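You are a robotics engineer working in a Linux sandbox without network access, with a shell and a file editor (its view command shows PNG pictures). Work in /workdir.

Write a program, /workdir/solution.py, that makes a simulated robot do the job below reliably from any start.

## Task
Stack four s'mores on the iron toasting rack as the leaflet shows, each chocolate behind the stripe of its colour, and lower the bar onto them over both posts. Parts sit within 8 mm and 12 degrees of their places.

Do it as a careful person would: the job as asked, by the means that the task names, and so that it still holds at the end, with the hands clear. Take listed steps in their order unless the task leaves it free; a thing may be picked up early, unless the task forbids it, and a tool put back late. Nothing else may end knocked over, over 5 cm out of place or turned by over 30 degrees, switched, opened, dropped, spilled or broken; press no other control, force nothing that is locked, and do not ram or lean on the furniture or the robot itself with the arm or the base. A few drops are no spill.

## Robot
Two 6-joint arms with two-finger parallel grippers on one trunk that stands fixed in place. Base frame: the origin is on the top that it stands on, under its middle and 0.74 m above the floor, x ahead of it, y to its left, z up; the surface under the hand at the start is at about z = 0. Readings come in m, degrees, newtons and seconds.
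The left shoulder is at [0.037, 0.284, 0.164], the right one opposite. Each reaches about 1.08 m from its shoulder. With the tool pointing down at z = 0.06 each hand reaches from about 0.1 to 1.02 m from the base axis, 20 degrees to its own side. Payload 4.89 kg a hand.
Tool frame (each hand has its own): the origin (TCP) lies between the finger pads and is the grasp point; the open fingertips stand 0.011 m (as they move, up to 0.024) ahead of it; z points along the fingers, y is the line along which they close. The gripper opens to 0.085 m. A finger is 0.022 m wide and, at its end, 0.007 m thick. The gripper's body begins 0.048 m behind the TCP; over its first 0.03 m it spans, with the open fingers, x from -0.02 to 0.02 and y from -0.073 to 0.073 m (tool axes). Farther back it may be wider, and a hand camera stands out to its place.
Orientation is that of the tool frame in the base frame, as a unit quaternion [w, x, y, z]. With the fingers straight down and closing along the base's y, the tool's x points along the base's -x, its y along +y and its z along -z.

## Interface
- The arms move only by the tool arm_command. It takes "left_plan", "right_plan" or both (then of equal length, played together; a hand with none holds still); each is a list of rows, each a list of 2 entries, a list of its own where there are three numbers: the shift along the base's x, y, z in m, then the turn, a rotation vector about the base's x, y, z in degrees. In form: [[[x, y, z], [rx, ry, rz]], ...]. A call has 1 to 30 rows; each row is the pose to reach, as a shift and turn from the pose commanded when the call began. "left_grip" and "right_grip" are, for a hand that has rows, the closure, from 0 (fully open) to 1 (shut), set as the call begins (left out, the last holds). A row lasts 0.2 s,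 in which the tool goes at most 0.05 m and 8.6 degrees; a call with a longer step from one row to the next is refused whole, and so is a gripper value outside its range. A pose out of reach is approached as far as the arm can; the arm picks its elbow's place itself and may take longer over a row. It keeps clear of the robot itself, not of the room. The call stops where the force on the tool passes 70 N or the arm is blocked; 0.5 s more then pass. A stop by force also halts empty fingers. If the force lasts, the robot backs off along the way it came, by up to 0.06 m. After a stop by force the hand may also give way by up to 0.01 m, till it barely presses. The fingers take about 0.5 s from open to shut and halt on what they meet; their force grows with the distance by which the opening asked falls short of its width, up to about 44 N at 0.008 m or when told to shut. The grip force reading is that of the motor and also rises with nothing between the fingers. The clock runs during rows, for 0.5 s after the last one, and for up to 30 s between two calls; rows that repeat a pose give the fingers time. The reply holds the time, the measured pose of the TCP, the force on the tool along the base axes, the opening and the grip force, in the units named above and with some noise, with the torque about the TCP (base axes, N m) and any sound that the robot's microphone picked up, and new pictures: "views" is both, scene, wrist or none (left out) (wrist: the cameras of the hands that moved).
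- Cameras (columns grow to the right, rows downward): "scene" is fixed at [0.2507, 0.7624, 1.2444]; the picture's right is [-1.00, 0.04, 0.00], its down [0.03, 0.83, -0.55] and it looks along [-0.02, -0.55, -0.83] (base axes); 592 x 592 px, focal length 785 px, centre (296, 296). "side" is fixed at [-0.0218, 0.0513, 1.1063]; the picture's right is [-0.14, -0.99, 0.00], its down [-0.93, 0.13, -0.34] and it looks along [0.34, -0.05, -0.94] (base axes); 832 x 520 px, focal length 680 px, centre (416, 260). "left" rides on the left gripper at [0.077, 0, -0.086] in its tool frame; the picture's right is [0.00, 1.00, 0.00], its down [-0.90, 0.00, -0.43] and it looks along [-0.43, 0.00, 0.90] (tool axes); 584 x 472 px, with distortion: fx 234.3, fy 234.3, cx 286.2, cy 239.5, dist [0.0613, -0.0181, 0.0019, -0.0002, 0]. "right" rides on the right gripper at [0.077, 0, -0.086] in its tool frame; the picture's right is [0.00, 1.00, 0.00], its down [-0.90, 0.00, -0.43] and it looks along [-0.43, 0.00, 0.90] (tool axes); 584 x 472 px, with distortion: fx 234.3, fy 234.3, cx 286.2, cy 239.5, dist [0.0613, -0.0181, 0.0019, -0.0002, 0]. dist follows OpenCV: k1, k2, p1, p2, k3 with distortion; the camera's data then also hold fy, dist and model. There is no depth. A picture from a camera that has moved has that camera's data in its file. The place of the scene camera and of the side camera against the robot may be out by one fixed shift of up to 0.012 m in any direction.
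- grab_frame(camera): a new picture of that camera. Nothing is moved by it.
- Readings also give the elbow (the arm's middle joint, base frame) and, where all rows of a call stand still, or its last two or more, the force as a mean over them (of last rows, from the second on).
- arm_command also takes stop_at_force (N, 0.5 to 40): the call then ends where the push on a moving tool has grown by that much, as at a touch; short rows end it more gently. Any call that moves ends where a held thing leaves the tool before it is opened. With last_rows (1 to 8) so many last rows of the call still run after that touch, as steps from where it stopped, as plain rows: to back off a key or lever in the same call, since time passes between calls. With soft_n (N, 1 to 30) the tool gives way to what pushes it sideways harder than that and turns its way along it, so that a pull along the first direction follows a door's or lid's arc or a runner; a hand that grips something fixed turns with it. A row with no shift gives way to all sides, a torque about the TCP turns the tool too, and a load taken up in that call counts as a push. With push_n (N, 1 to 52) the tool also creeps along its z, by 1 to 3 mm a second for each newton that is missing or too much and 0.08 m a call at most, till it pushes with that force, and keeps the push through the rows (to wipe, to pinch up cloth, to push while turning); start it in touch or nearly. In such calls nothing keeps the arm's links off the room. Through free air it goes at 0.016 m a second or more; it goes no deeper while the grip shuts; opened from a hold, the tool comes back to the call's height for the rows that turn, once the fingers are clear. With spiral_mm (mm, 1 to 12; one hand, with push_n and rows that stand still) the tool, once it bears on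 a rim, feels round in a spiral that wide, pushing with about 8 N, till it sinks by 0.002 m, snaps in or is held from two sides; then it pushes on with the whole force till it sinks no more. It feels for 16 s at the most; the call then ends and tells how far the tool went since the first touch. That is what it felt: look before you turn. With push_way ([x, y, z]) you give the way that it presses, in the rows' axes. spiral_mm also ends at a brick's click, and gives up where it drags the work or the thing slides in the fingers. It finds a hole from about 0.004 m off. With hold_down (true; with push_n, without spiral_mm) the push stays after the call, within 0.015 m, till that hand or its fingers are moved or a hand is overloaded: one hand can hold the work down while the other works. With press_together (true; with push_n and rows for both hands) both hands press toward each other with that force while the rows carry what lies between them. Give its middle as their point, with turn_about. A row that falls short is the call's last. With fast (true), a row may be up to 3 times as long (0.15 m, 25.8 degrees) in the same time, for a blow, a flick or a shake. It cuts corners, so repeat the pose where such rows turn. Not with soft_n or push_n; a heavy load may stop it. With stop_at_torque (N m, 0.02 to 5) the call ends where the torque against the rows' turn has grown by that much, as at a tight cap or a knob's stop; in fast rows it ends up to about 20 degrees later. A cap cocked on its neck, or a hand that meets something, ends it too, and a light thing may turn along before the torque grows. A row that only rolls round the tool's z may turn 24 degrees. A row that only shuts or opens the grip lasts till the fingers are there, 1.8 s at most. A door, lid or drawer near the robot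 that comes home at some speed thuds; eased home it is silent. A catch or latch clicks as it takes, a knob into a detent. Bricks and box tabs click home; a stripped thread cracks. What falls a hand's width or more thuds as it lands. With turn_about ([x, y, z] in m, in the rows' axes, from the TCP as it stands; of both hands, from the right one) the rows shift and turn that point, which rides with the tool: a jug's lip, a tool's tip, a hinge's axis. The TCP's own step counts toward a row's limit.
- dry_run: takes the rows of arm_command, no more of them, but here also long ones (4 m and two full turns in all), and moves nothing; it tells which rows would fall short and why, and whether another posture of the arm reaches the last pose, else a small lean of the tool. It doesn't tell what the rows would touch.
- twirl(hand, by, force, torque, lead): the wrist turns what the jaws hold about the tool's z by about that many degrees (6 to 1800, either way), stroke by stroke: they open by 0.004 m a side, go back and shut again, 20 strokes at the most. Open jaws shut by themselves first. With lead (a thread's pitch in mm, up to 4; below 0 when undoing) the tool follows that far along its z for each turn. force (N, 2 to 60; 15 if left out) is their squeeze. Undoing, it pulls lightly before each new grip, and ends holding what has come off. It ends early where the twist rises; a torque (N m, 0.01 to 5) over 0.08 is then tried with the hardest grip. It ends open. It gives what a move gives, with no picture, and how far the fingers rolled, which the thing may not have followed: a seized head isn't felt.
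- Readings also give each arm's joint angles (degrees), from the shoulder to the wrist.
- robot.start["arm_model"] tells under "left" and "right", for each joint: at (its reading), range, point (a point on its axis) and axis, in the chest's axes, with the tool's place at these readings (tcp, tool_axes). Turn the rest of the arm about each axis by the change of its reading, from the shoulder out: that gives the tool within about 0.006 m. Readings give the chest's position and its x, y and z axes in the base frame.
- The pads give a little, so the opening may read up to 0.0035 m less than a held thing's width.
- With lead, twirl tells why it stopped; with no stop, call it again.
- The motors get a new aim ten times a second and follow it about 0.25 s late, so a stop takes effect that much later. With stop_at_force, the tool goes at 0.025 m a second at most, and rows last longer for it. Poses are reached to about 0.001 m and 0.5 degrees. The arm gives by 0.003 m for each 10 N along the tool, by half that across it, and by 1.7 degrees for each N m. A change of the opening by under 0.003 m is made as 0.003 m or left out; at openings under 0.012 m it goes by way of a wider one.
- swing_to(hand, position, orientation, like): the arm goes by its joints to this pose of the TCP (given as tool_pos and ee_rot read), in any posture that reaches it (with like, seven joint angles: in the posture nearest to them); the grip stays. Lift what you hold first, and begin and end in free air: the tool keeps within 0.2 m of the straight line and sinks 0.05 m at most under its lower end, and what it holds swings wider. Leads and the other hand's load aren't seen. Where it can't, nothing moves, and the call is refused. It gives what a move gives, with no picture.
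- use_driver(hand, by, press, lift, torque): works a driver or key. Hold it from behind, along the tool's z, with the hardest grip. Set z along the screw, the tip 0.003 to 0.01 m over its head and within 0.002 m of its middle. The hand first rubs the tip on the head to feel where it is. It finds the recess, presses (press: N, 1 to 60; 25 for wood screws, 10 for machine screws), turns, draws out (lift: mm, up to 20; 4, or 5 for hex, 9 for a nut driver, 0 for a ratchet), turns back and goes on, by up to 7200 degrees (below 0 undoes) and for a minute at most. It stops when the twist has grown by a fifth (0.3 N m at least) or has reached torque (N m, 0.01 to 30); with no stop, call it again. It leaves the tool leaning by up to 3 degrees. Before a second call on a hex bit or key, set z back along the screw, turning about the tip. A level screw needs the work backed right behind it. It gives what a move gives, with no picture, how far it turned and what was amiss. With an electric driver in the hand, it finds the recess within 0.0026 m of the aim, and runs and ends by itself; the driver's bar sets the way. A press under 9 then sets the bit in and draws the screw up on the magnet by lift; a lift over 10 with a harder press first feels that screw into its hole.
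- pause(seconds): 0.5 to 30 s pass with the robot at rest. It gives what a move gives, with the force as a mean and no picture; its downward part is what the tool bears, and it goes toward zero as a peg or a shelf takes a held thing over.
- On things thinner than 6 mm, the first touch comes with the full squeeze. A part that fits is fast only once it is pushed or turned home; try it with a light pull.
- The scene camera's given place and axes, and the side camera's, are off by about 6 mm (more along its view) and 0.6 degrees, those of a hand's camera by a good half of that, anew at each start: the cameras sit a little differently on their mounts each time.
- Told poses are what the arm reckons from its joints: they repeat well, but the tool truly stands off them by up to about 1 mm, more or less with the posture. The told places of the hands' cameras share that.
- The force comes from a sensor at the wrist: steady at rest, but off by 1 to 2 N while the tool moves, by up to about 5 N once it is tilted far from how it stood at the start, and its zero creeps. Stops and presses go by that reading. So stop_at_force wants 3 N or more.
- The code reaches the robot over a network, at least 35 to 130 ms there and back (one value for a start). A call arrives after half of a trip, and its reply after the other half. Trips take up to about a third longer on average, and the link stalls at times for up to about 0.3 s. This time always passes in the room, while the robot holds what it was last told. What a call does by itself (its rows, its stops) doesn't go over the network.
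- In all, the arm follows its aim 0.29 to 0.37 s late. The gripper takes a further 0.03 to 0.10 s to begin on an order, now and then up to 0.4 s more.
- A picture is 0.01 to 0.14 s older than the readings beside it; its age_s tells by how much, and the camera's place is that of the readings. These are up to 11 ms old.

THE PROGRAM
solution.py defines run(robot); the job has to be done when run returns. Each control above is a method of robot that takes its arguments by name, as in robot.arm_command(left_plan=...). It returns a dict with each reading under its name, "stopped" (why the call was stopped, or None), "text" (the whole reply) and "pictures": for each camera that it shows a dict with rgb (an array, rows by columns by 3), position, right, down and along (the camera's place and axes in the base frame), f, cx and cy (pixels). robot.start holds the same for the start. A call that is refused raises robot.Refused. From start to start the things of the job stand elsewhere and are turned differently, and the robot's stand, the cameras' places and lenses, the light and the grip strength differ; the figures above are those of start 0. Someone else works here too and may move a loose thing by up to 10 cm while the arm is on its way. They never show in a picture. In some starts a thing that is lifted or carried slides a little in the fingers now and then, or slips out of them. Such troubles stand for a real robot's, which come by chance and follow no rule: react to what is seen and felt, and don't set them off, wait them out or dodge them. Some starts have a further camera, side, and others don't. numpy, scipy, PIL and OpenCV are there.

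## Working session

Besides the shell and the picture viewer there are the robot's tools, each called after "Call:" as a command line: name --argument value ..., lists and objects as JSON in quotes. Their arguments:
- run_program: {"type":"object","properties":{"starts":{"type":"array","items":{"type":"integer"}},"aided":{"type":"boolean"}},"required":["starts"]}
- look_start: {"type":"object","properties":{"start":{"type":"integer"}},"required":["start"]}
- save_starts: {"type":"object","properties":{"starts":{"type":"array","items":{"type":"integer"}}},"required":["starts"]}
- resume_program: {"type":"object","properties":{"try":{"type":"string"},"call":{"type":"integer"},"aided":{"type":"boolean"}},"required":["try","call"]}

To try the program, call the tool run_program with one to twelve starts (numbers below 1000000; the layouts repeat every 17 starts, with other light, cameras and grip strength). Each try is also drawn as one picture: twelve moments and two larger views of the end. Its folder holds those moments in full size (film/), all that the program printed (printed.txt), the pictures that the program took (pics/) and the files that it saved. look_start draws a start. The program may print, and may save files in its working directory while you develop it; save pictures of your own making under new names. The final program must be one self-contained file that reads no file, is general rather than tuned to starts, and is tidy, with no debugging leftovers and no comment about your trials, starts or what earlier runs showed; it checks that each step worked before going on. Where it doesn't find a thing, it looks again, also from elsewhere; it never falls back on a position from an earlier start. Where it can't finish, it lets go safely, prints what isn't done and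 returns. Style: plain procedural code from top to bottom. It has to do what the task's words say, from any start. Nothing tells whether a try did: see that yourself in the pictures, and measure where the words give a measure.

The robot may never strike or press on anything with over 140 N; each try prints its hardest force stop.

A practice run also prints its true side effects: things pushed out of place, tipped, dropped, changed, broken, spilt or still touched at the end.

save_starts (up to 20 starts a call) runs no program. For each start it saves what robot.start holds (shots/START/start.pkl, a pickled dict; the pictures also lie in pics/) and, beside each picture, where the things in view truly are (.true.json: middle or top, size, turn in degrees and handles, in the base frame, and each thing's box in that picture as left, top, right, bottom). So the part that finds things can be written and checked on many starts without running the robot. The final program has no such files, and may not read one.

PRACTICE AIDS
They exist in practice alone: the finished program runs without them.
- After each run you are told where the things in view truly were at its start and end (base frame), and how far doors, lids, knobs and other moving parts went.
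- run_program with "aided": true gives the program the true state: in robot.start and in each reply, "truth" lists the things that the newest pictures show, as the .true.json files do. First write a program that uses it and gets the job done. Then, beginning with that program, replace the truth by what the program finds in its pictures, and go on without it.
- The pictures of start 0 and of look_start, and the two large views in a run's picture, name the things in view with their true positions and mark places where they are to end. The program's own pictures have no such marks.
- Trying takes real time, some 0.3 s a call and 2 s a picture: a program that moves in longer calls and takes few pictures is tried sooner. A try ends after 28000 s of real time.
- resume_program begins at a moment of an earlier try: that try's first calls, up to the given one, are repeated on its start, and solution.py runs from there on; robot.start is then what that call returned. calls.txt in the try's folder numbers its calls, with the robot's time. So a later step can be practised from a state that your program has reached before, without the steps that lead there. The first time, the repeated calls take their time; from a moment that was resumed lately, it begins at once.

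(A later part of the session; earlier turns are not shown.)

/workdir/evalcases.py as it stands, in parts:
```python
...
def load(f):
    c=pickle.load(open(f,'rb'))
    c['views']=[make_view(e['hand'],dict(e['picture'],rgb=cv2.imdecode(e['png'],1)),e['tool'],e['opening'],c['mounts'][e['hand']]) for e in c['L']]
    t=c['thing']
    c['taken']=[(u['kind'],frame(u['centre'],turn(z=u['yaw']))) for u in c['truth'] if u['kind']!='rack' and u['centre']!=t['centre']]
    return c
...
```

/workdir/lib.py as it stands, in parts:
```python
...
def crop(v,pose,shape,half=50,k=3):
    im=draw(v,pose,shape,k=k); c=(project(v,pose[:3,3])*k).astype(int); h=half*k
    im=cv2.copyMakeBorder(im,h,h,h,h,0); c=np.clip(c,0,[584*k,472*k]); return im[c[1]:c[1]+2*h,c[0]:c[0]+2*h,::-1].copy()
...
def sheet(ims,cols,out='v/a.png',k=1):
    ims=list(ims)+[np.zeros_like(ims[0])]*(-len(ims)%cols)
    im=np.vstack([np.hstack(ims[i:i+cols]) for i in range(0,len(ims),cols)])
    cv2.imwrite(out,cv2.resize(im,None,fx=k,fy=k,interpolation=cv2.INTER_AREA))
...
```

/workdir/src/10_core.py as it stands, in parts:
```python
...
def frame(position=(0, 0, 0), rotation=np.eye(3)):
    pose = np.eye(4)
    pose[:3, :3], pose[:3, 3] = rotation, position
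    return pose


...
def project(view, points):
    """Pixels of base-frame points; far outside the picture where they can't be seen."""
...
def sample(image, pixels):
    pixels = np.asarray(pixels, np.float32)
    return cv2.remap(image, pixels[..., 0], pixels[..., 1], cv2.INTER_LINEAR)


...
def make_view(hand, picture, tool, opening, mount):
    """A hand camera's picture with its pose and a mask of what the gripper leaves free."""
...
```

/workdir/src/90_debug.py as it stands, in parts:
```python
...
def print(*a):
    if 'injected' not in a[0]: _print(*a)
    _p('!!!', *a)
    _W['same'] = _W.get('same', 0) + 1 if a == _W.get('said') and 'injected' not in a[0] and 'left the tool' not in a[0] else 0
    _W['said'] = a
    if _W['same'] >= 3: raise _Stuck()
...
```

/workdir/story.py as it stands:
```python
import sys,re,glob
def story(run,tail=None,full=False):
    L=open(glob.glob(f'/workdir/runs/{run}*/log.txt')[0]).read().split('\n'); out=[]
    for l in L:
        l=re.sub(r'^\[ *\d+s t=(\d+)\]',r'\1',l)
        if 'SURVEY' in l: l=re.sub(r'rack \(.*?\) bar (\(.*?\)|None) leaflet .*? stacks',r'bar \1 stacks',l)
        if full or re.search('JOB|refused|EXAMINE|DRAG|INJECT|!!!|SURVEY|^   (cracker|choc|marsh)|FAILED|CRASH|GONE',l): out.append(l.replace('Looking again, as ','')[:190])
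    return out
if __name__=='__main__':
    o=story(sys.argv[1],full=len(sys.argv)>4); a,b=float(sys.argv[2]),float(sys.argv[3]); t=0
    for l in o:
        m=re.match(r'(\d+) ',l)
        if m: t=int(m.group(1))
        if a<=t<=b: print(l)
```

Call:
run_program --starts '[119,120,121,122,123,124,126,129,131,132,133,134]' --aided true

```text
start 119: the program ran to its end; ended at 4196 s after 1169 calls; force stops 0; side effects: none; picture: runs/022_start119/film.png
truly, at the start (base frame, m): iron toasting rack middle [0.254, -0.007, 0.038], turned -90.0 degrees; graham cracker middle [0.341, 0.271, 0.018], turned -92.0 degrees; graham cracker middle [0.338, 0.362, 0.018], turned -94.0 degrees; graham cracker middle [0.26, 0.283, 0.018], turned -88.0 degrees; graham cracker middle [0.261, 0.372, 0.018], turned -94.0 degrees; graham cracker middle [0.34, -0.267, 0.018], turned -84.0 degrees; graham cracker middle [0.337, -0.372, 0.018], turned -88.0 degrees; graham cracker middle [0.253, -0.28, 0.018], turned -93.0 degrees; graham cracker middle [0.255, -0.362, 0.018], turned -88.0 degrees; milk chocolate square middle [0.435, 0.121, 0.019], turned -90.0 degrees; white chocolate square middle [0.432, 0.28, 0.019], turned -89.0 degrees; milk chocolate square middle [0.435, 0.194, 0.019], turned -90.0 degrees; white chocolate square middle [0.433, 0.336, 0.019], turned -87.0 degrees; marshmallow middle [0.158, -0.08, 0.015], turned 146.0 degrees; marshmallow middle [0.438, -0.06, 0.015], turned -95.0 degrees; marshmallow middle [0.531, -0.433, 0.015], turned 53.0 degrees
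truly, at the end (base frame, m): iron toasting rack middle [0.254, -0.007, 0.038], turned -90.0 degrees; graham cracker middle [0.259, 0.033, 0.009], turned 0.0 degrees; graham cracker middle [0.259, -0.128, 0.009], turned 90.0 degrees; graham cracker middle [0.259, 0.113, 0.053], turned 90.0 degrees; graham cracker middle [0.271, -0.019, 0.031], turned 177.0 degrees; graham cracker middle [0.259, 0.113, 0.009], turned 0.0 degrees; graham cracker middle [0.259, -0.047, 0.009], turned -90.0 degrees; graham cracker middle [0.259, 0.032, 0.053], turned -180.0 degrees; graham cracker middle [0.258, -0.128, 0.053], turned 180.0 degrees; milk chocolate square middle [0.26, 0.113, 0.016], turned -180.0 degrees; white chocolate square middle [0.26, 0.033, 0.016], turned 90.0 degrees; milk chocolate square middle [0.258, -0.048, 0.016], turned 89.0 degrees; white chocolate square middle [0.259, -0.128, 0.016], turned 0.0 degrees; marshmallow middle [0.259, 0.113, 0.034], turned -140.0 degrees; marshmallow middle [0.258, -0.048, 0.035], turned 177.0 degrees; marshmallow middle [0.259, -0.128, 0.034], turned -44.0 degrees
Looking again, as the fingers missed the marshmallow.
Looking again, as the fingers missed the marshmallow.
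Looking again, as the fingers missed the marshmallow.
Looking again, as no cracker can be brought to the rack.
Looking again, as no cracker can be brought to the rack.
Looking again, as no cracker can be brought to the rack.
STUCK [4, 4, 3, 4]

start 120: the simulator could not run this start; take another

start 121: the program did not end by itself; ended at 78 s after 29 calls; force stops 0; side effects: none; picture: runs/022_start121/film.png
truly, at the start (base frame, m): iron toasting rack middle [0.27, 0.1, 0.038], turned -90.0 degrees; graham cracker middle [0.347, 0.363, 0.018], turned -94.0 degrees; graham cracker middle [0.339, 0.461, 0.018], turned -104.0 degrees; graham cracker middle [0.252, 0.371, 0.018], turned -106.0 degrees; graham cracker middle [0.257, 0.449, 0.018], turned -91.0 degrees; graham cracker middle [0.334, -0.166, 0.018], turned -94.0 degrees; graham cracker middle [0.342, -0.263, 0.018], turned -97.0 degrees; graham cracker middle [0.246, -0.167, 0.018], turned -87.0 degrees; graham cracker middle [0.253, -0.259, 0.018], turned -91.0 degrees; milk chocolate square middle [0.434, 0.236, 0.019], turned -87.0 degrees; white chocolate square middle [0.433, 0.352, 0.019], turned -94.0 degrees; milk chocolate square middle [0.435, 0.294, 0.019], turned -90.0 degrees; white chocolate square middle [0.436, 0.412, 0.019], turned -91.0 degrees; marshmallow middle [0.476, -0.002, 0.019], turned 17.0 degrees; marshmallow middle [0.149, -0.064, 0.015], turned 167.0 degrees; marshmallow middle [0.068, -0.205, 0.015], turned -129.0 degrees
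truly, at the end (base frame, m): iron toasting rack middle [0.27, 0.1, 0.038], turned -90.0 degrees; graham cracker middle [0.347, 0.363, 0.018], turned -94.0 degrees; graham cracker middle [0.339, 0.461, 0.018], turned -104.0 degrees; graham cracker middle [0.252, 0.371, 0.018], turned -106.0 degrees; graham cracker middle [0.257, 0.449, 0.018], turned -91.0 degrees; graham cracker middle [0.334, -0.166, 0.018], turned -94.0 degrees; graham cracker middle [0.342, -0.263, 0.018], turned -97.0 degrees; graham cracker middle [0.246, -0.167, 0.018], turned -87.0 degrees; graham cracker middle [0.253, -0.259, 0.018], turned -91.0 degrees; milk chocolate square middle [0.434, 0.236, 0.019], turned -87.0 degrees; white chocolate square middle [0.433, 0.352, 0.019], turned -94.0 degrees; milk chocolate square middle [0.435, 0.294, 0.019], turned -90.0 degrees; white chocolate square middle [0.436, 0.412, 0.019], turned -91.0 degrees; marshmallow middle [0.476, -0.002, 0.019], turned 17.0 degrees; marshmallow middle [0.149, -0.064, 0.015], turned 167.0 degrees; marshmallow middle [0.068, -0.205, 0.015], turned -129.0 degrees

start 122: the program ran to its end; ended at 3272 s after 1123 calls; force stops 0; side effects: none; picture: runs/022_start122/film.png
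truly, at the start (base frame, m): iron toasting rack middle [0.283, -0.019, 0.038], turned -90.0 degrees; graham cracker middle [0.346, 0.284, 0.018], turned -96.0 degrees; graham cracker middle [0.348, 0.36, 0.018], turned -90.0 degrees; graham cracker middle [0.25, 0.267, 0.018], turned -93.0 degrees; graham cracker middle [0.262, 0.364, 0.018], turned -94.0 degrees; graham cracker middle [0.341, -0.271, 0.018], turned -92.0 degrees; graham cracker middle [0.339, -0.361, 0.018], turned -85.0 degrees; graham cracker middle [0.259, -0.263, 0.018], turned -95.0 degrees; graham cracker middle [0.247, -0.349, 0.018], turned -90.0 degrees; milk chocolate square middle [0.435, 0.12, 0.019], turned -90.0 degrees; white chocolate square middle [0.435, 0.28, 0.019], turned -95.0 degrees; milk chocolate square middle [0.436, 0.201, 0.019], turned -94.0 degrees; white chocolate square middle [0.435, 0.34, 0.019], turned -90.0 degrees; marshmallow middle [0.43, 0.025, 0.015], turned 9.0 degrees; marshmallow middle [0.158, -0.23, 0.015], turned 74.0 degrees; marshmallow middle [0.477, -0.15, 0.019], turned -174.0 degrees
truly, at the end (base frame, m): iron toasting rack middle [0.283, -0.019, 0.038], turned -90.0 degrees; graham cracker middle [0.288, 0.022, 0.009], turned 90.0 degrees; graham cracker middle [0.289, -0.058, 0.009], turned -90.0 degrees; graham cracker middle [0.288, -0.058, 0.052], turned -180.0 degrees; graham cracker middle [0.289, 0.022, 0.052], turned 180.0 degrees; graham cracker middle [0.288, 0.102, 0.009], turned -2.0 degrees; graham cracker middle [0.288, -0.139, 0.009], turned 90.0 degrees; graham cracker middle [0.289, 0.101, 0.052], turned 180.0 degrees; graham cracker middle [0.289, -0.139, 0.052], turned -180.0 degrees; milk chocolate square middle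 [0.288, 0.102, 0.016], turned -2.0 degrees; white chocolate square middle [0.289, -0.138, 0.016], turned 180.0 degrees; milk chocolate square middle [0.288, -0.059, 0.016], turned 180.0 degrees; white chocolate square middle [0.289, 0.021, 0.016], turned -180.0 degrees; marshmallow middle [0.289, -0.056, 0.034], turned 114.0 degrees; marshmallow middle [0.286, 0.019, 0.034], turned 98.0 degrees; marshmallow middle [0.288, 0.101, 0.034], turned 17.0 degrees
Looking again, as the arm was stopped in row 16 (right hand): the held thing left the tool; the commanded pose is now the measured one.
Looking again, as the cracker met something above its place.
Looking again, as the arm was stopped in row 26 (left hand): the held thing left the tool; the commanded pose is now the measured one.
Looking again, as the fingers met something beside the chocolate.
Looking again, as the arm was stopped in row 13 (right hand): the held thing left the tool; the commanded pose is now the measured one.
Looking again, as the eyes do not go over the posts.
The four s'mores are stacked and the bar is on them.

start 123: the simulator could not run this start; take another

start 124: the program ran to its end; ended at 4147 s after 1132 calls; force stops 0; side effects: none; picture: runs/022_start124/film.png
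truly, at the start (base frame, m): iron toasting rack middle [0.167, 0.051, 0.038], turned -105.0 degrees; graham cracker middle [0.339, 0.331, 0.018], turned -92.0 degrees; graham cracker middle [0.342, 0.408, 0.018], turned -87.0 degrees; graham cracker middle [0.253, 0.321, 0.018], turned -88.0 degrees; graham cracker middle [0.251, 0.409, 0.018], turned -97.0 degrees; graham cracker middle [0.347, -0.232, 0.018], turned -95.0 degrees; graham cracker middle [0.341, -0.309, 0.018], turned -89.0 degrees; graham cracker middle [0.247, -0.227, 0.018], turned -83.0 degrees; graham cracker middle [0.246, -0.306, 0.018], turned -94.0 degrees; milk chocolate square middle [0.435, 0.171, 0.019], turned -90.0 degrees; white chocolate square middle [0.435, 0.317, 0.019], turned -90.0 degrees; milk chocolate square middle [0.435, 0.244, 0.019], turned -90.0 degrees; white chocolate square middle [0.435, 0.39, 0.019], turned -90.0 degrees; marshmallow middle [0.448, -0.219, 0.023], turned -20.0 degrees; marshmallow middle [0.497, -0.023, 0.015], turned 50.0 degrees; marshmallow middle [0.455, 0.063, 0.015], turned 36.0 degrees
truly, at the end (base frame, m): iron toasting rack middle [0.167, 0.051, 0.038], turned -105.0 degrees; graham cracker middle [0.204, 0.165, 0.009], turned 75.0 degrees; graham cracker middle [0.203, 0.165, 0.053], turned -105.0 degrees; graham cracker middle [0.14, -0.066, 0.009], turned 164.0 degrees; graham cracker middle [0.163, 0.018, 0.029], turned -17.0 degrees; graham cracker middle [0.16, 0.01, 0.009], turned -105.0 degrees; graham cracker middle [0.182, 0.088, 0.009], turned -106.0 degrees; graham cracker middle [0.181, 0.087, 0.053], turned 74.0 degrees; graham cracker middle [0.173, 0.022, 0.023], turned 28.0 degrees; milk chocolate square middle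 [0.204, 0.166, 0.016], turned -15.0 degrees; white chocolate square middle [0.182, 0.087, 0.016], turned 74.0 degrees; milk chocolate square middle [0.159, 0.006, 0.016], turned -16.0 degrees; white chocolate square middle [0.14, -0.072, 0.016], turned -106.0 degrees; marshmallow middle [0.141, -0.066, 0.035], turned -94.0 degrees; marshmallow middle [0.18, 0.084, 0.034], turned 112.0 degrees; marshmallow middle [0.141, -0.027, 0.025], turned 143.0 degrees
Looking again, as the arm was stopped in row 6 (left hand): the held thing left the tool; the commanded pose is now the measured one.
Looking again, as the arm was stopped in row 28 (right hand): the held thing left the tool; the commanded pose is now the measured one.
Looking again, as the cracker is not where it was.
STUCK [4, 4, 3, 3]

start 126: the program ran to its end; ended at 4302 s after 1035 calls; force stops 0; side effects: none; picture: runs/022_start126/film.png
truly, at the start (base frame, m): iron toasting rack middle [0.152, -0.021, 0.038], turned 78.0 degrees; graham cracker middle [0.344, 0.272, 0.018], turned -85.0 degrees; graham cracker middle [0.333, 0.359, 0.018], turned -87.0 degrees; graham cracker middle [0.249, 0.277, 0.018], turned -91.0 degrees; graham cracker middle [0.249, 0.352, 0.018], turned -94.0 degrees; graham cracker middle [0.338, -0.278, 0.018], turned -97.0 degrees; graham cracker middle [0.338, -0.369, 0.018], turned -97.0 degrees; graham cracker middle [0.248, -0.284, 0.018], turned -82.0 degrees; graham cracker middle [0.261, -0.372, 0.018], turned -88.0 degrees; milk chocolate square middle [0.434, 0.137, 0.019], turned -87.0 degrees; white chocolate square middle [0.435, 0.267, 0.019], turned -90.0 degrees; milk chocolate square middle [0.435, 0.193, 0.019], turned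 -90.0 degrees; white chocolate square middle [0.433, 0.332, 0.019], turned -89.0 degrees; marshmallow middle [0.494, -0.31, 0.016], turned 87.0 degrees; marshmallow middle [0.421, -0.009, 0.015], turned 14.0 degrees; marshmallow middle [0.479, -0.017, 0.015], turned 51.0 degrees
truly, at the end (base frame, m): iron toasting rack middle [0.152, -0.021, 0.038], turned 78.0 degrees; graham cracker middle [0.123, -0.137, 0.009], turned -11.0 degrees; graham cracker middle [0.14, -0.058, 0.009], turned -101.0 degrees; graham cracker middle [0.187, 0.142, 0.034], turned 95.0 degrees; graham cracker middle [0.156, 0.019, 0.053], turned -12.0 degrees; graham cracker middle [0.171, 0.097, 0.009], turned -102.0 degrees; graham cracker middle [0.156, 0.019, 0.009], turned 79.0 degrees; graham cracker middle [0.171, 0.097, 0.053], turned 169.0 degrees; graham cracker middle [0.123, -0.137, 0.053], turned -11.0 degrees; milk chocolate square middle [0.156, 0.019, 0.016], turned -12.0 degrees; white chocolate square middle [0.172, 0.098, 0.016], turned 168.0 degrees; milk chocolate square middle [0.124, -0.137, 0.016], turned -101.0 degrees; white chocolate square middle [0.139, -0.059, 0.016], turned 79.0 degrees; marshmallow middle [0.171, 0.097, 0.034], turned -113.0 degrees; marshmallow middle [0.139, -0.059, 0.035], turned 121.0 degrees; marshmallow middle [0.122, -0.137, 0.034], turned 128.0 degrees
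Looking again, as no cracker can be brought to the rack.
Looking again, as no cracker can be brought to the rack.
STUCK [4, 3, 4, 4]

start 129: the simulator could not run this start; take another

start 131: the program did not end by itself; ended at 142 s after 38 calls; force stops 0; side effects: none; picture: runs/022_start131/film.png
truly, at the start (base frame, m): iron toasting rack middle [0.271, -0.002, 0.038], turned -91.0 degrees; graham cracker middle [0.334, 0.263, 0.018], turned -102.0 degrees; graham cracker middle [0.339, 0.351, 0.018], turned -88.0 degrees; graham cracker middle [0.246, 0.276, 0.018], turned -86.0 degrees; graham cracker middle [0.253, 0.359, 0.018], turned -91.0 degrees; graham cracker middle [0.337, -0.26, 0.018], turned -94.0 degrees; graham cracker middle [0.34, -0.338, 0.018], turned -86.0 degrees; graham cracker middle [0.253, -0.275, 0.018], turned -85.0 degrees; graham cracker middle [0.256, -0.36, 0.018], turned -84.0 degrees; milk chocolate square middle [0.435, 0.121, 0.019], turned -90.0 degrees; white chocolate square middle [0.435, 0.267, 0.019], turned -90.0 degrees; milk chocolate square middle [0.433, 0.183, 0.019], turned -93.0 degrees; white chocolate square middle [0.433, 0.324, 0.019], turned -87.0 degrees; marshmallow middle [0.148, -0.018, 0.015], turned -73.0 degrees; marshmallow middle [0.441, -0.1, 0.023], turned 8.0 degrees; marshmallow middle [0.469, 0.038, 0.015], turned -144.0 degrees
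truly, at the end (base frame, m): iron toasting rack middle [0.271, -0.002, 0.038], turned -91.0 degrees; graham cracker middle [0.334, 0.263, 0.018], turned -102.0 degrees; graham cracker middle [0.339, 0.351, 0.018], turned -88.0 degrees; graham cracker middle [0.246, 0.276, 0.018], turned -86.0 degrees; graham cracker middle [0.253, 0.359, 0.018], turned -91.0 degrees; graham cracker middle [0.278, 0.118, 0.009], turned -91.0 degrees; graham cracker middle [0.34, -0.338, 0.018], turned -86.0 degrees; graham cracker middle [0.253, -0.275, 0.018], turned -85.0 degrees; graham cracker middle [0.256, -0.36, 0.018], turned -84.0 degrees; milk chocolate square middle [0.435, 0.121, 0.019], turned -90.0 degrees; white chocolate square middle [0.435, 0.267, 0.019], turned -90.0 degrees; milk chocolate square middle [0.433, 0.183, 0.019], turned -93.0 degrees; white chocolate square middle [0.433, 0.324, 0.019], turned -87.0 degrees; marshmallow middle [0.148, -0.018, 0.015], turned -73.0 degrees; marshmallow middle [0.441, -0.1, 0.023], turned 8.0 degrees; marshmallow middle [0.469, 0.038, 0.015], turned -144.0 degrees

start 132: the program ran to its end; ended at 2549 s after 854 calls; force stops 0; side effects: none; picture: runs/022_start132/film.png
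truly, at the start (base frame, m): iron toasting rack middle [0.198, -0.014, 0.038], turned -78.0 degrees; graham cracker middle [0.34, 0.277, 0.018], turned -94.0 degrees; graham cracker middle [0.341, 0.359, 0.018], turned -89.0 degrees; graham cracker middle [0.259, 0.274, 0.018], turned -93.0 degrees; graham cracker middle [0.257, 0.367, 0.018], turned -88.0 degrees; graham cracker middle [0.338, -0.273, 0.018], turned -88.0 degrees; graham cracker middle [0.342, -0.362, 0.018], turned -90.0 degrees; graham cracker middle [0.253, -0.283, 0.018], turned -82.0 degrees; graham cracker middle [0.253, -0.359, 0.018], turned -91.0 degrees; milk chocolate square middle [0.435, 0.12, 0.019], turned -90.0 degrees; white chocolate square middle [0.435, 0.267, 0.019], turned -90.0 degrees; milk chocolate square middle [0.435, 0.193, 0.019], turned -90.0 degrees; white chocolate square middle [0.435, 0.34, 0.019], turned -90.0 degrees; marshmallow middle [0.429, 0.022, 0.015], turned 21.0 degrees; marshmallow middle [0.525, -0.323, 0.015], turned 119.0 degrees; marshmallow middle [0.407, -0.035, 0.015], turned 101.0 degrees
truly, at the end (base frame, m): iron toasting rack middle [0.198, -0.014, 0.038], turned -78.0 degrees; graham cracker middle [0.211, -0.053, 0.009], turned 102.0 degrees; graham cracker middle [0.177, 0.102, 0.009], turned 102.0 degrees; graham cracker middle [0.211, -0.054, 0.052], turned -169.0 degrees; graham cracker middle [0.177, 0.104, 0.052], turned -78.0 degrees; graham cracker middle [0.228, -0.131, 0.009], turned -168.0 degrees; graham cracker middle [0.194, 0.026, 0.009], turned 101.0 degrees; graham cracker middle [0.228, -0.131, 0.052], turned -78.0 degrees; graham cracker middle [0.194, 0.026, 0.052], turned -78.0 degrees; milk chocolate square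 middle [0.211, -0.052, 0.016], turned -168.0 degrees; white chocolate square middle [0.195, 0.026, 0.016], turned -168.0 degrees; milk chocolate square middle [0.177, 0.104, 0.016], turned -169.0 degrees; white chocolate square middle [0.228, -0.131, 0.016], turned -78.0 degrees; marshmallow middle [0.194, 0.024, 0.034], turned -64.0 degrees; marshmallow middle [0.227, -0.131, 0.034], turned 39.0 degrees; marshmallow middle [0.21, -0.053, 0.034], turned 17.0 degrees
The four s'mores are stacked and the bar is on them.

start 133: the program ran to its end; ended at 4125 s after 1155 calls; force stops 0; side effects: none; picture: runs/022_start133/film.png
truly, at the start (base frame, m): iron toasting rack middle [0.199, 0.07, 0.038], turned -65.0 degrees; graham cracker middle [0.343, 0.359, 0.018], turned -92.0 degrees; graham cracker middle [0.343, 0.465, 0.018], turned -82.0 degrees; graham cracker middle [0.253, 0.371, 0.018], turned -88.0 degrees; graham cracker middle [0.255, 0.456, 0.018], turned -86.0 degrees; graham cracker middle [0.332, -0.179, 0.018], turned -92.0 degrees; graham cracker middle [0.34, -0.259, 0.018], turned -90.0 degrees; graham cracker middle [0.255, -0.181, 0.018], turned -96.0 degrees; graham cracker middle [0.253, -0.259, 0.018], turned -91.0 degrees; milk chocolate square middle [0.435, 0.22, 0.019], turned -90.0 degrees; white chocolate square middle [0.435, 0.375, 0.019], turned -89.0 degrees; milk chocolate square middle [0.435, 0.287, 0.019], turned -92.0 degrees; white chocolate square middle [0.435, 0.44, 0.019], turned -90.0 degrees; marshmallow middle [0.43, -0.129, 0.023], turned -62.0 degrees; marshmallow middle [0.44, 0.099, 0.015], turned 108.0 degrees; marshmallow middle [0.505, -0.204, 0.015], turned 16.0 degrees
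truly, at the end (base frame, m): iron toasting rack middle [0.199, 0.07, 0.038], turned -65.0 degrees; graham cracker middle [0.153, 0.181, 0.009], turned -155.0 degrees; graham cracker middle [0.231, 0.017, 0.023], turned 25.0 degrees; graham cracker middle [0.153, 0.18, 0.053], turned -155.0 degrees; graham cracker middle [0.187, 0.108, 0.053], turned -155.0 degrees; graham cracker middle [0.221, 0.036, 0.009], turned -155.0 degrees; graham cracker middle [0.256, -0.037, 0.009], turned -155.0 degrees; graham cracker middle [0.185, 0.108, 0.009], turned -65.0 degrees; graham cracker middle [0.222, 0.036, 0.033], turned -154.0 degrees; white chocolate square middle [0.256, -0.036, 0.016], turned -154.0 degrees; milk chocolate square middle [0.153, 0.18, 0.016], turned 115.0 degrees; white chocolate square middle [0.187, 0.109, 0.016], turned -154.0 degrees; marshmallow middle [0.153, 0.18, 0.034], turned 150.0 degrees; marshmallow middle [0.202, 0.072, 0.025], turned 46.0 degrees; marshmallow middle [0.256, -0.035, 0.035], turned -50.0 degrees; marshmallow middle [0.187, 0.108, 0.034], turned 96.0 degrees
Looking again, as no cracker can be brought to the rack.
Looking again, as no cracker can be brought to the rack.
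STUCK [4, 4, 3, 3]

start 134: the program ran to its end; ended at 1941 s after 656 calls; force stops 0; side effects: none; picture: runs/022_start134/film.png
truly, at the start (base frame, m): iron toasting rack middle [0.221, -0.007, 0.038], turned -99.0 degrees; graham cracker middle [0.345, 0.279, 0.018], turned -95.0 degrees; graham cracker middle [0.332, 0.366, 0.018], turned -87.0 degrees; graham cracker middle [0.257, 0.275, 0.018], turned -82.0 degrees; graham cracker middle [0.247, 0.358, 0.018], turned -94.0 degrees; graham cracker middle [0.34, -0.273, 0.018], turned -89.0 degrees; graham cracker middle [0.341, -0.359, 0.018], turned -89.0 degrees; graham cracker middle [0.247, -0.282, 0.018], turned -86.0 degrees; graham cracker middle [0.251, -0.362, 0.018], turned -90.0 degrees; milk chocolate square middle [0.435, 0.121, 0.019], turned -90.0 degrees; white chocolate square middle [0.437, 0.271, 0.019], turned -95.0 degrees; milk chocolate square middle [0.435, 0.194, 0.019], turned -90.0 degrees; white chocolate square middle [0.433, 0.331, 0.019], turned -86.0 degrees; marshmallow middle [0.46, -0.021, 0.015], turned -20.0 degrees; marshmallow middle [0.512, -0.286, 0.015], turned 91.0 degrees; marshmallow middle [0.205, -0.473, 0.015], turned -42.0 degrees
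truly, at the end (base frame, m): iron toasting rack middle [0.221, -0.007, 0.038], turned -99.0 degrees; graham cracker middle [0.22, -0.047, 0.009], turned -99.0 degrees; graham cracker middle [0.207, -0.126, 0.009], turned 171.0 degrees; graham cracker middle [0.207, -0.126, 0.052], turned -9.0 degrees; graham cracker middle [0.245, 0.111, 0.052], turned 171.0 degrees; graham cracker middle [0.245, 0.11, 0.009], turned -9.0 degrees; graham cracker middle [0.232, 0.032, 0.009], turned -99.0 degrees; graham cracker middle [0.22, -0.047, 0.052], turned -9.0 degrees; graham cracker middle [0.233, 0.032, 0.052], turned -9.0 degrees; milk chocolate square middle [0.246, 0.111, 0.016], turned -9.0 degrees; white chocolate square middle [0.233, 0.033, 0.016], turned -100.0 degrees; milk chocolate square middle [0.22, -0.048, 0.016], turned 171.0 degrees; white chocolate square middle [0.208, -0.126, 0.016], turned 171.0 degrees; marshmallow middle [0.245, 0.111, 0.034], turned -115.0 degrees; marshmallow middle [0.22, -0.047, 0.034], turned -14.0 degrees; marshmallow middle [0.206, -0.125, 0.034], turned -89.0 degrees
Looking again, as the marshmallow is not where it was.
The four s'mores are stacked and the bar is on them.
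```

```bash
cd /workdir; ls runs | grep 022; for s in 121 131; do ls -la runs/022_start$s; tail -n 3 runs/022_start$s/calls.txt; cat runs/022_start$s/printed.txt; done; free -m; cat /sys/fs/cgroup/memory.events /sys/fs/cgroup/memory.max /sys/fs/cgroup/memory.peak 2>/dev/null; df -h /workdir | tail -1; dmesg 2>/dev/null | tail -5
```

```text
022_start119
022_start120
022_start121
022_start122
022_start123
022_start124
022_start126
022_start129
022_start131
022_start132
022_start133
022_start134
total 1300
drwxr-xr-x  4 agent agent    4096 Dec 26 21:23 .
drwxr-xr-x 97 agent agent    4096 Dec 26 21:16 ..
-rw-r--r--  1 agent agent     609 Jan  1  1970 calls.txt
drwxr-xr-x  2 agent agent    4096 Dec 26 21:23 film
-rw-r--r--  1 agent agent 1217548 Jan  1  1970 film.png
drwxr-xr-x  2 agent agent    4096 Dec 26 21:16 pics
-rw-r--r--  1 agent agent       0 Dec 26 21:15 printed.txt
-rw-r--r--  1 agent agent   86840 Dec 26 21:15 solution.py
27 68.7 s grab_frame
28 76.2 s arm_command
29 77.6 s arm_command
total 1216
drwxr-xr-x  4 agent agent    4096 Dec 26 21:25 .
drwxr-xr-x 97 agent agent    4096 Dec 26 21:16 ..
-rw-r--r--  1 agent agent     807 Jan  1  1970 calls.txt
drwxr-xr-x  2 agent agent    4096 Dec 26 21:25 film
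-rw-r--r--  1 agent agent 1130735 Jan  1  1970 film.png
drwxr-xr-x  2 agent agent    4096 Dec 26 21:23 pics
-rw-r--r--  1 agent agent       0 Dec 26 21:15 printed.txt
-rw-r--r--  1 agent agent   86840 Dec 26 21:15 solution.py
36 134.6 s grab_frame
37 140.3 s arm_command
38 141.7 s arm_command
               total        used        free      shared  buff/cache   available
Mem:            3984         293        3771          13          88        3691
Swap:              0           0           0
/dev/vda        252G  7.1G   75G   9% /
```

```bash
cd /workdir && du -sh runs; ls runs/022_start119/pics | wc -l; for s in 119 122 124 126 132 133 134; do echo "$s: drops $(grep -c 'INJECT [cmb]' runs/022_start$s/log.txt) forced $(grep -c 'forced' runs/022_start$s/log.txt) drags $(grep -c DRAG runs/022_start$s/log.txt) $(tail -n1 runs/022_start$s/log.txt)"; done; grep -h -A4 "DRAG" runs/022_start1{19,22,32,34}/log.txt | grep -v "still\|SURVEY\|^   " | cut -c1-250 | head -70
```

```text
5.2G	runs
934
119: drops 9 forced 2 drags 3 [5218s t=4196] end
122: drops 10 forced 2 drags 2 [3255s t=3272] end
124: drops 9 forced 2 drags 2 [5081s t=4147] end
126: drops 6 forced 0 drags 0 [5397s t=4302] end
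132: drops 10 forced 4 drags 4 [2714s t=2549] end
133: drops 10 forced 3 drags 3 [5031s t=4125] end
134: drops 5 forced 3 drags 3 [2122s t=1941] end
[1323s t=791] DRAG chocolate (319.0,-1.4,15.5 yaw 1.5 tilt 34) -> (319.0,-21.4,15.5 yaw 1.5 tilt 34)
[1339s t=827]   lowered: left -0.1  off [ 0.2  0.1 -0.1] F [0.1, 0.0, 0.1] T [0.0, 0.0, 0.01]
[1341s t=830]   PUSH None [('(319.2,-21.2,31.1 yaw -0.1 tilt 0)', '(319.0,-21.4,39.1 yaw -0.0 tilt 0)', [1.0, 0.4, 3.0])] t: 830.2
left_tool_pos: [0.3192, -0.0212, 0.0311]
left_ee_rot: [-0.003, 1.0, -0.001, 0.0]
--
[1597s t=1121] DRAG chocolate (425.3,309.2,18.5 yaw 83.2 tilt 0) -> (415.3,326.5,18.5 yaw 83.2 tilt 0)
[1607s t=1148]   lowered: left 4.3 stopped in row 26 (left hand): the force on the tool changed off [ 0.8 -0.1  4.3] F [0.1, -0.4, 1.1] T [0.01, 0.0, -0.01]
[1609s t=1151]   PUSH None [('(415.1,326.2,46.4 yaw -179.9 tilt 0)', '(415.3,326.5,46.5 yaw 180.0 tilt 0)', [0.7, -1.4, 3.3])] t: 1150.8
left_tool_pos: [0.4151, 0.3262, 0.0464]
left_ee_rot: [0.002, -0.001, 1.0, 0.0]
--
[2306s t=2034] DRAG marshmallow (176.3,-128.8,15.3 yaw -74.4 tilt 89) -> (166.3,-111.4,15.3 yaw -74.4 tilt 89)
[2315s t=2062]   lowered: left 2.9 stopped in row 27 (right hand): the force on the tool change off [0.1 0.1 2.9] F [-0.7, 0.0, 0.3] T [-0.02, -0.1, 0.03]
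[2317s t=2065]   PUSH None [('(166.7,-111.2,51.9 yaw -180.0 tilt 0)', '(166.3,-111.4,53.4 yaw 180.0 tilt 0)', [0.5, -0.7, 3.0])] t: 2065.2
left_tool_pos: [0.3593, 0.4998, 0.5497]
left_ee_rot: [-0.003, 0.002, 1.0, -0.001]
--
[1402s t=889] DRAG chocolate (401.5,-10.5,3.5 yaw 79.3 tilt 0) -> (421.5,-10.5,3.5 yaw 79.3 tilt 0)
[1409s t=908]   lowered: left 3.9 stopped in row 26 (left hand): the force on the tool changed off [ 0.3 -0.3  3.9] F [0.1, 0.8, 0.6] T [-0.11, 0.01, 0.01]
[1411s t=910]   PUSH None [('(420.6,-10.5,31.0 yaw -179.5 tilt 0)', '(421.5,-10.5,31.1 yaw -180.0 tilt 0)', [-1.6, 0.6, 2.5])] t: 910.4
left_tool_pos: [0.4206, -0.0105, 0.031]
left_ee_rot: [0.0, -0.004, 1.0, 0.0]
--
[1972s t=1610] DRAG chocolate (386.3,111.2,8.9 yaw 57.0 tilt 6) -> (369.0,101.2,8.9 yaw 79.0 tilt 6)
[1984s t=1642]   lowered: left 5.6 stopped in row 25 (left hand): the force on the tool changed off [0.6 0.3 5.6] F [-0.8, 0.0, 0.8] T [0.03, -0.12, 0.02]
[1986s t=1645]   PUSH None [('(368.6,101.2,36.4 yaw -157.9 tilt 0)', '(369.0,101.2,38.2 yaw -158.0 tilt 0)', [-2.4, 1.4, 5.9])] t: 1645.3
left_tool_pos: [0.3686, 0.1012, 0.0364]
left_ee_rot: [0.003, -0.192, 0.981, 0.001]
--
[1661s t=1210] DRAG marshmallow (332.6,-6.3,40.5 yaw 0.8 tilt 0) -> (315.3,-16.3,40.5 yaw 0.8 tilt 0)
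[1670s t=1229]   lowered: left 3.7 stopped in row 27 (left hand): the force on the tool changed off [ 0.2 -0.6  3.7] F [0.1, -0.8, 1.1] T [0.13, 0.03, 0.0]
[1672s t=1232]   PUSH None [('(315.5,-16.4,78.0 yaw -179.9 tilt 0)', '(315.3,-16.3,79.4 yaw 180.0 tilt 0)', [-0.3, 1.0, 4.1])] t: 1232.0
left_tool_pos: [0.3155, -0.0164, 0.078]
left_ee_rot: [0.001, -0.001, 1.0, -0.001]
--
[2318s t=2059] DRAG cracker (224.8,117.1,9.4 yaw 15.8 tilt 15) -> (244.8,117.1,9.4 yaw 15.8 tilt 15)
[2330s t=2091]   lowered: left 9.2 stopped in row 23 (left hand): the force on the tool changed off [-0.1 -0.1  9.2] F [0.0, -0.7, 2.0] T [0.1, -0.04, 0.01]
[2332s t=2093]   PUSH None [('(244.7,117.2,38.6 yaw -179.8 tilt 0)', '(244.8,117.1,41.6 yaw -180.0 tilt 0)', [-0.8, -0.5, 1.2])] t: 2093.4
left_tool_pos: [0.2447, 0.1172, 0.0386]
left_ee_rot: [-0.002, -0.002, 1.0, 0.001]
--
[2401s t=2162] DRAG cracker (225.2,117.0,9.6 yaw 15.7 tilt 15) -> (235.2,134.3,9.6 yaw 15.7 tilt 15)
[2417s t=2195]   lowered: left 8.7 stopped in row 24 (left hand): the force on the tool changed off [-0.1 -0.1  8.7] F [-0.4, -0.7, 2.8] T [0.12, -0.07, -0.01]
[2421s t=2200]   PUSH None [('(235.5,134.0,39.5 yaw -179.7 tilt 0)', '(235.2,134.3,41.3 yaw 180.0 tilt 0)', [-0.8, -1.0, 0.9])] t: 2200.2
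left_tool_pos: [0.2355, 0.134, 0.0395]
left_ee_rot: [0.001, -0.003, 1.0, 0.003]
--
[2502s t=2279] DRAG cracker (225.8,117.1,9.6 yaw 15.7 tilt 15) -> (235.8,99.8,9.6 yaw 15.7 tilt 15)
[2516s t=2313]   lowered: left 8.6 stopped in row 24 (left hand): the force on the tool changed off [ 0.8 -1.1  8.6] F [-0.3, -0.4, 2.8] T [0.06, -0.05, 0.0]
[2520s t=2316]   PUSH None [('(235.3,100.3,40.1 yaw 30.3 tilt 0)', '(235.8,99.8,41.2 yaw 30.0 tilt 0)', [-1.2, -0.2, 1.9])] t: 2315.7
left_tool_pos: [0.2353, 0.1003, 0.0401]
left_ee_rot: [0.001, 0.965, 0.261, -0.001]
--
[1192s t=661] DRAG chocolate (424.0,177.3,18.5 yaw -2.4 tilt 0) -> (414.0,194.6,18.5 yaw -2.4 tilt 0)
[1204s t=693]   lowered: left 4.2 stopped in row 27 (left hand): the force on the tool changed off [-0.1  0.   4.2] F [-0.3, 0.0, -0.4] T [0.01, -0.07, 0.01]
[1207s t=696]   PUSH None [('(415.1,194.1,46.4 yaw -180.0 tilt 0)', '(414.0,194.6,46.4 yaw -180.0 tilt 0)', [0.3, -1.1, 3.5])] t: 695.9
left_tool_pos: [0.4151, 0.1941, 0.0464]
left_ee_rot: [0.003, 0.0, 1.0, -0.001]
--
[1625s t=1269] DRAG marshmallow (282.8,-184.9,16.1 yaw 14.4 tilt 86) -> (272.8,-167.5,16.1 yaw 14.4 tilt 86)
[1633s t=1286]   lowered: left 3.8 stopped in row 26 (right hand): the force on the tool change off [0.4 0.1 3.8] F [1.1, 0.9, -0.1] T [-0.16, 0.18, -0.01]
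[1635s t=1289]   PUSH None [('(273.0,-167.5,51.9 yaw -180.0 tilt 1)', '(272.8,-167.5,55.1 yaw 180.0 tilt 0)', [1.0, 0.2, 1.5])] t: 1289.2
left_tool_pos: [0.3605, 0.5, 0.5498]
left_ee_rot: [-0.003, 0.003, 1.0, -0.001]
--
[1695s t=1364] DRAG marshmallow (282.9,-183.4,16.3 yaw 43.8 tilt 85) -> (302.9,-183.4,16.3 yaw 43.8 tilt 85)
[1704s t=1384]   lowered: left 3.8 stopped in row 26 (right hand): the force on the tool change off [-0.   0.   3.8] F [0.9, 1.2, -0.9] T [-0.17, 0.13, -0.01]
[1706s t=1387]   PUSH None [('(302.9,-183.0,52.6 yaw -179.7 tilt 0)', '(302.9,-183.4,55.3 yaw -180.0 tilt 0)', [0.5, 0.1, 1.3])] t: 1386.7
left_tool_pos: [0.3595, 0.5007, 0.5503]
```

```bash
cd /workdir && rm -rf runs/0[01]*/pics runs/02[0-2]*/pics; for s in 119 122 124 132 133 134; do python3 story.py 022_start$s 0 9999 | grep "DRAG\|EXAMINE" | grep -A1 DRAG | grep -v "^--" | sed 's/EXAMINE \([a-z]*\) .*missing [0-9]/   after \1/' | cut -c1-120; done
```

```text
791 DRAG chocolate (319.0,-1.4,15.5 yaw 1.5 tilt 34) -> (319.0,-21.4,15.5 yaw 1.5 tilt 34)
921    after chocolate (321.6,-7.7,3.5 yaw 4.4 tilt 0)  TRUTH-est [ 0.4 -0.3  0.5] yaw -0.4 tilt 0
1121 DRAG chocolate (425.3,309.2,18.5 yaw 83.2 tilt 0) -> (415.3,326.5,18.5 yaw 83.2 tilt 0)
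1228    after chocolate (396.4,324.1,7.8 yaw -0.1 tilt 15)  TRUTH-est [ 0.6 -0.1  1.2] yaw 0.1 tilt 15
2034 DRAG marshmallow (176.3,-128.8,15.3 yaw -74.4 tilt 89) -> (166.3,-111.4,15.3 yaw -74.4 tilt 89)
2153    after marshmallow (168.0,-119.5,15.6 yaw 41.0 tilt 89)  TRUTH-est [91.  -8.5 19.4] yaw 5.0 tilt 0
889 DRAG chocolate (401.5,-10.5,3.5 yaw 79.3 tilt 0) -> (421.5,-10.5,3.5 yaw 79.3 tilt 0)
982    after chocolate (420.1,-10.1,3.5 yaw 79.6 tilt 0)  TRUTH-est [-0.1 -0.9  0.5] yaw -0.6 tilt 0
1610 DRAG chocolate (386.3,111.2,8.9 yaw 57.0 tilt 6) -> (369.0,101.2,8.9 yaw 79.0 tilt 6)
1722    after chocolate (385.9,110.2,8.9 yaw 57.4 tilt 6)  TRUTH-est [ 0.1 -0.2  1.1] yaw -0.4 tilt 5
1360 DRAG marshmallow (284.6,-5.2,15.0 yaw 2.1 tilt 0) -> (274.6,12.1,15.0 yaw 2.1 tilt 0)
1451    after marshmallow (276.3,7.7,15.0 yaw 0.7 tilt 0)  TRUTH-est [-93.3  80.3  20. ] yaw 22.3 tilt 0
2289 DRAG cracker (171.9,32.1,39.6 yaw -5.4 tilt 53) -> (232.6,-2.9,39.6 yaw 16.6 tilt 53)
2435    after cracker (222.7,41.3,10.4 yaw 23.3 tilt 12)  TRUTH-est [ 1.3 -0.3  0.6] yaw -0.3 tilt 11
1210 DRAG marshmallow (332.6,-6.3,40.5 yaw 0.8 tilt 0) -> (315.3,-16.3,40.5 yaw 0.8 tilt 0)
1297    after marshmallow (275.8,-6.5,15.0 yaw -1.4 tilt 0)  TRUTH-est [ 1.2 -0.5  0. ] yaw 6.4 tilt 180
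2059 DRAG cracker (224.8,117.1,9.4 yaw 15.8 tilt 15) -> (244.8,117.1,9.4 yaw 15.8 tilt 15)
2162    after cracker (225.2,117.0,9.6 yaw 15.7 tilt 15)  TRUTH-est [0.8 0.  0.4] yaw 0.3 tilt 14
2162 DRAG cracker (225.2,117.0,9.6 yaw 15.7 tilt 15) -> (235.2,134.3,9.6 yaw 15.7 tilt 15)
2279    after cracker (225.8,117.1,9.6 yaw 15.7 tilt 15)  TRUTH-est [ 0.2 -0.1  0.4] yaw 0.3 tilt 14
2279 DRAG cracker (225.8,117.1,9.6 yaw 15.7 tilt 15) -> (235.8,99.8,9.6 yaw 15.7 tilt 15)
2392    after cracker (228.1,110.6,9.1 yaw 14.6 tilt 15)  TRUTH-est [ 0.9 -0.6  0.9] yaw 0.4 tilt 14
1067 DRAG marshmallow (385.6,-115.5,15.7 yaw 117.0 tilt 86) -> (368.3,-105.5,15.7 yaw 117.0 tilt 86)
1168    after marshmallow (379.0,-108.1,15.7 yaw 151.2 tilt 87)  TRUTH-est [-1.  -0.9  0.3] yaw -22.2 tilt 90
1437 DRAG marshmallow (461.5,-287.7,15.8 yaw 29.1 tilt 89) -> (481.5,-287.7,15.8 yaw 29.1 tilt 89)
1537    after marshmallow (472.5,-287.3,15.5 yaw 174.2 tilt 90)  TRUTH-est [-216.5  252.3   19.5] yaw -44.2 tilt 0
1730 DRAG cracker (371.7,275.2,11.2 yaw 22.9 tilt 0) -> (361.7,292.5,11.2 yaw 22.9 tilt 0)
1844    after cracker (360.3,293.3,12.0 yaw 23.1 tilt 20)  TRUTH-est [-0.3 -0.3  0. ] yaw -0.1 tilt 19
661 DRAG chocolate (424.0,177.3,18.5 yaw -2.4 tilt 0) -> (414.0,194.6,18.5 yaw -2.4 tilt 0)
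773    after chocolate (398.7,194.3,8.8 yaw -0.3 tilt 16)  TRUTH-est [ 0.3 -0.3  0.2] yaw 0.3 tilt 16
1269 DRAG marshmallow (282.8,-184.9,16.1 yaw 14.4 tilt 86) -> (272.8,-167.5,16.1 yaw 14.4 tilt 86)
1364    after marshmallow (282.9,-183.4,16.3 yaw 43.8 tilt 85)  TRUTH-est [ 0.1  0.4 -0.3] yaw 17.2 tilt 90
1364 DRAG marshmallow (282.9,-183.4,16.3 yaw 43.8 tilt 85) -> (302.9,-183.4,16.3 yaw 43.8 tilt 85)
1462    after marshmallow (288.4,-185.5,15.8 yaw 76.9 tilt 84)  TRUTH-est [ 0.6 -0.5  0.2] yaw -15.9 tilt 90
```

```bash
cd /workdir && cat > /tmp/a.py <<'E'
from lib import *
import sys
ims=[]
for r,c in ((119,(0.271,-0.019,0.031)),(124,(0.163,0.0,0.025)),(126,(0.187,0.142,0.034)),(133,(0.222,0.036,0.03))):
    L,w=pickle.load(open(f'runs/022_start{r}/log.pkl','rb'))
    V=[dict(make_view(e['hand'],dict(e['picture'],rgb=cv2.imdecode(e['png'],1)),e['tool'],e['opening'],w['mounts'][e['hand']]),truth=e['truth']) for e in L[-45:]]
    T={}
    for v in V:
        for t in v['truth'] or []:
            if 'iron' not in t['name'] and t['tilt']%180>1: T[tuple(np.round(np.array(t['centre'])*100))]=(t['name'],t['centre'],t['yaw'],t['tilt'])
    print(r,list(T.values()))
    W=[v for v in V if sample(v['free'],project(v,np.array([c]))[None]).min()>0.9]
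    W=sorted(W,key=lambda v:np.linalg.norm(v['pose'][:3,3]-c)); U=[]
    for v in W:
        if all(np.linalg.norm(v['pose'][:3,3]-u['pose'][:3,3])>0.06 for u in U): U.append(v)
    ims+=[crop(v,frame(c),[],half=80,k=2) for v in U[:4]]
sheet(ims,4)
E
python3 - < /tmp/a.py
```

```text
119 [('graham cracker', [0.271, -0.019, 0.031], 177.0, 56)]
124 [('marshmallow', [0.141, -0.027, 0.025], 143.0, 63), ('graham cracker', [0.161, 0.01, 0.091], -16.0, 2)]
126 [('graham cracker', [0.187, 0.142, 0.034], 95.0, 103)]
133 [('graham cracker', [0.231, 0.017, 0.023], 25.0, 12), ('graham cracker', [0.222, 0.036, 0.033], -154.0, 12), ('marshmallow', [0.202, 0.072, 0.025], 46.0, 62)]
```

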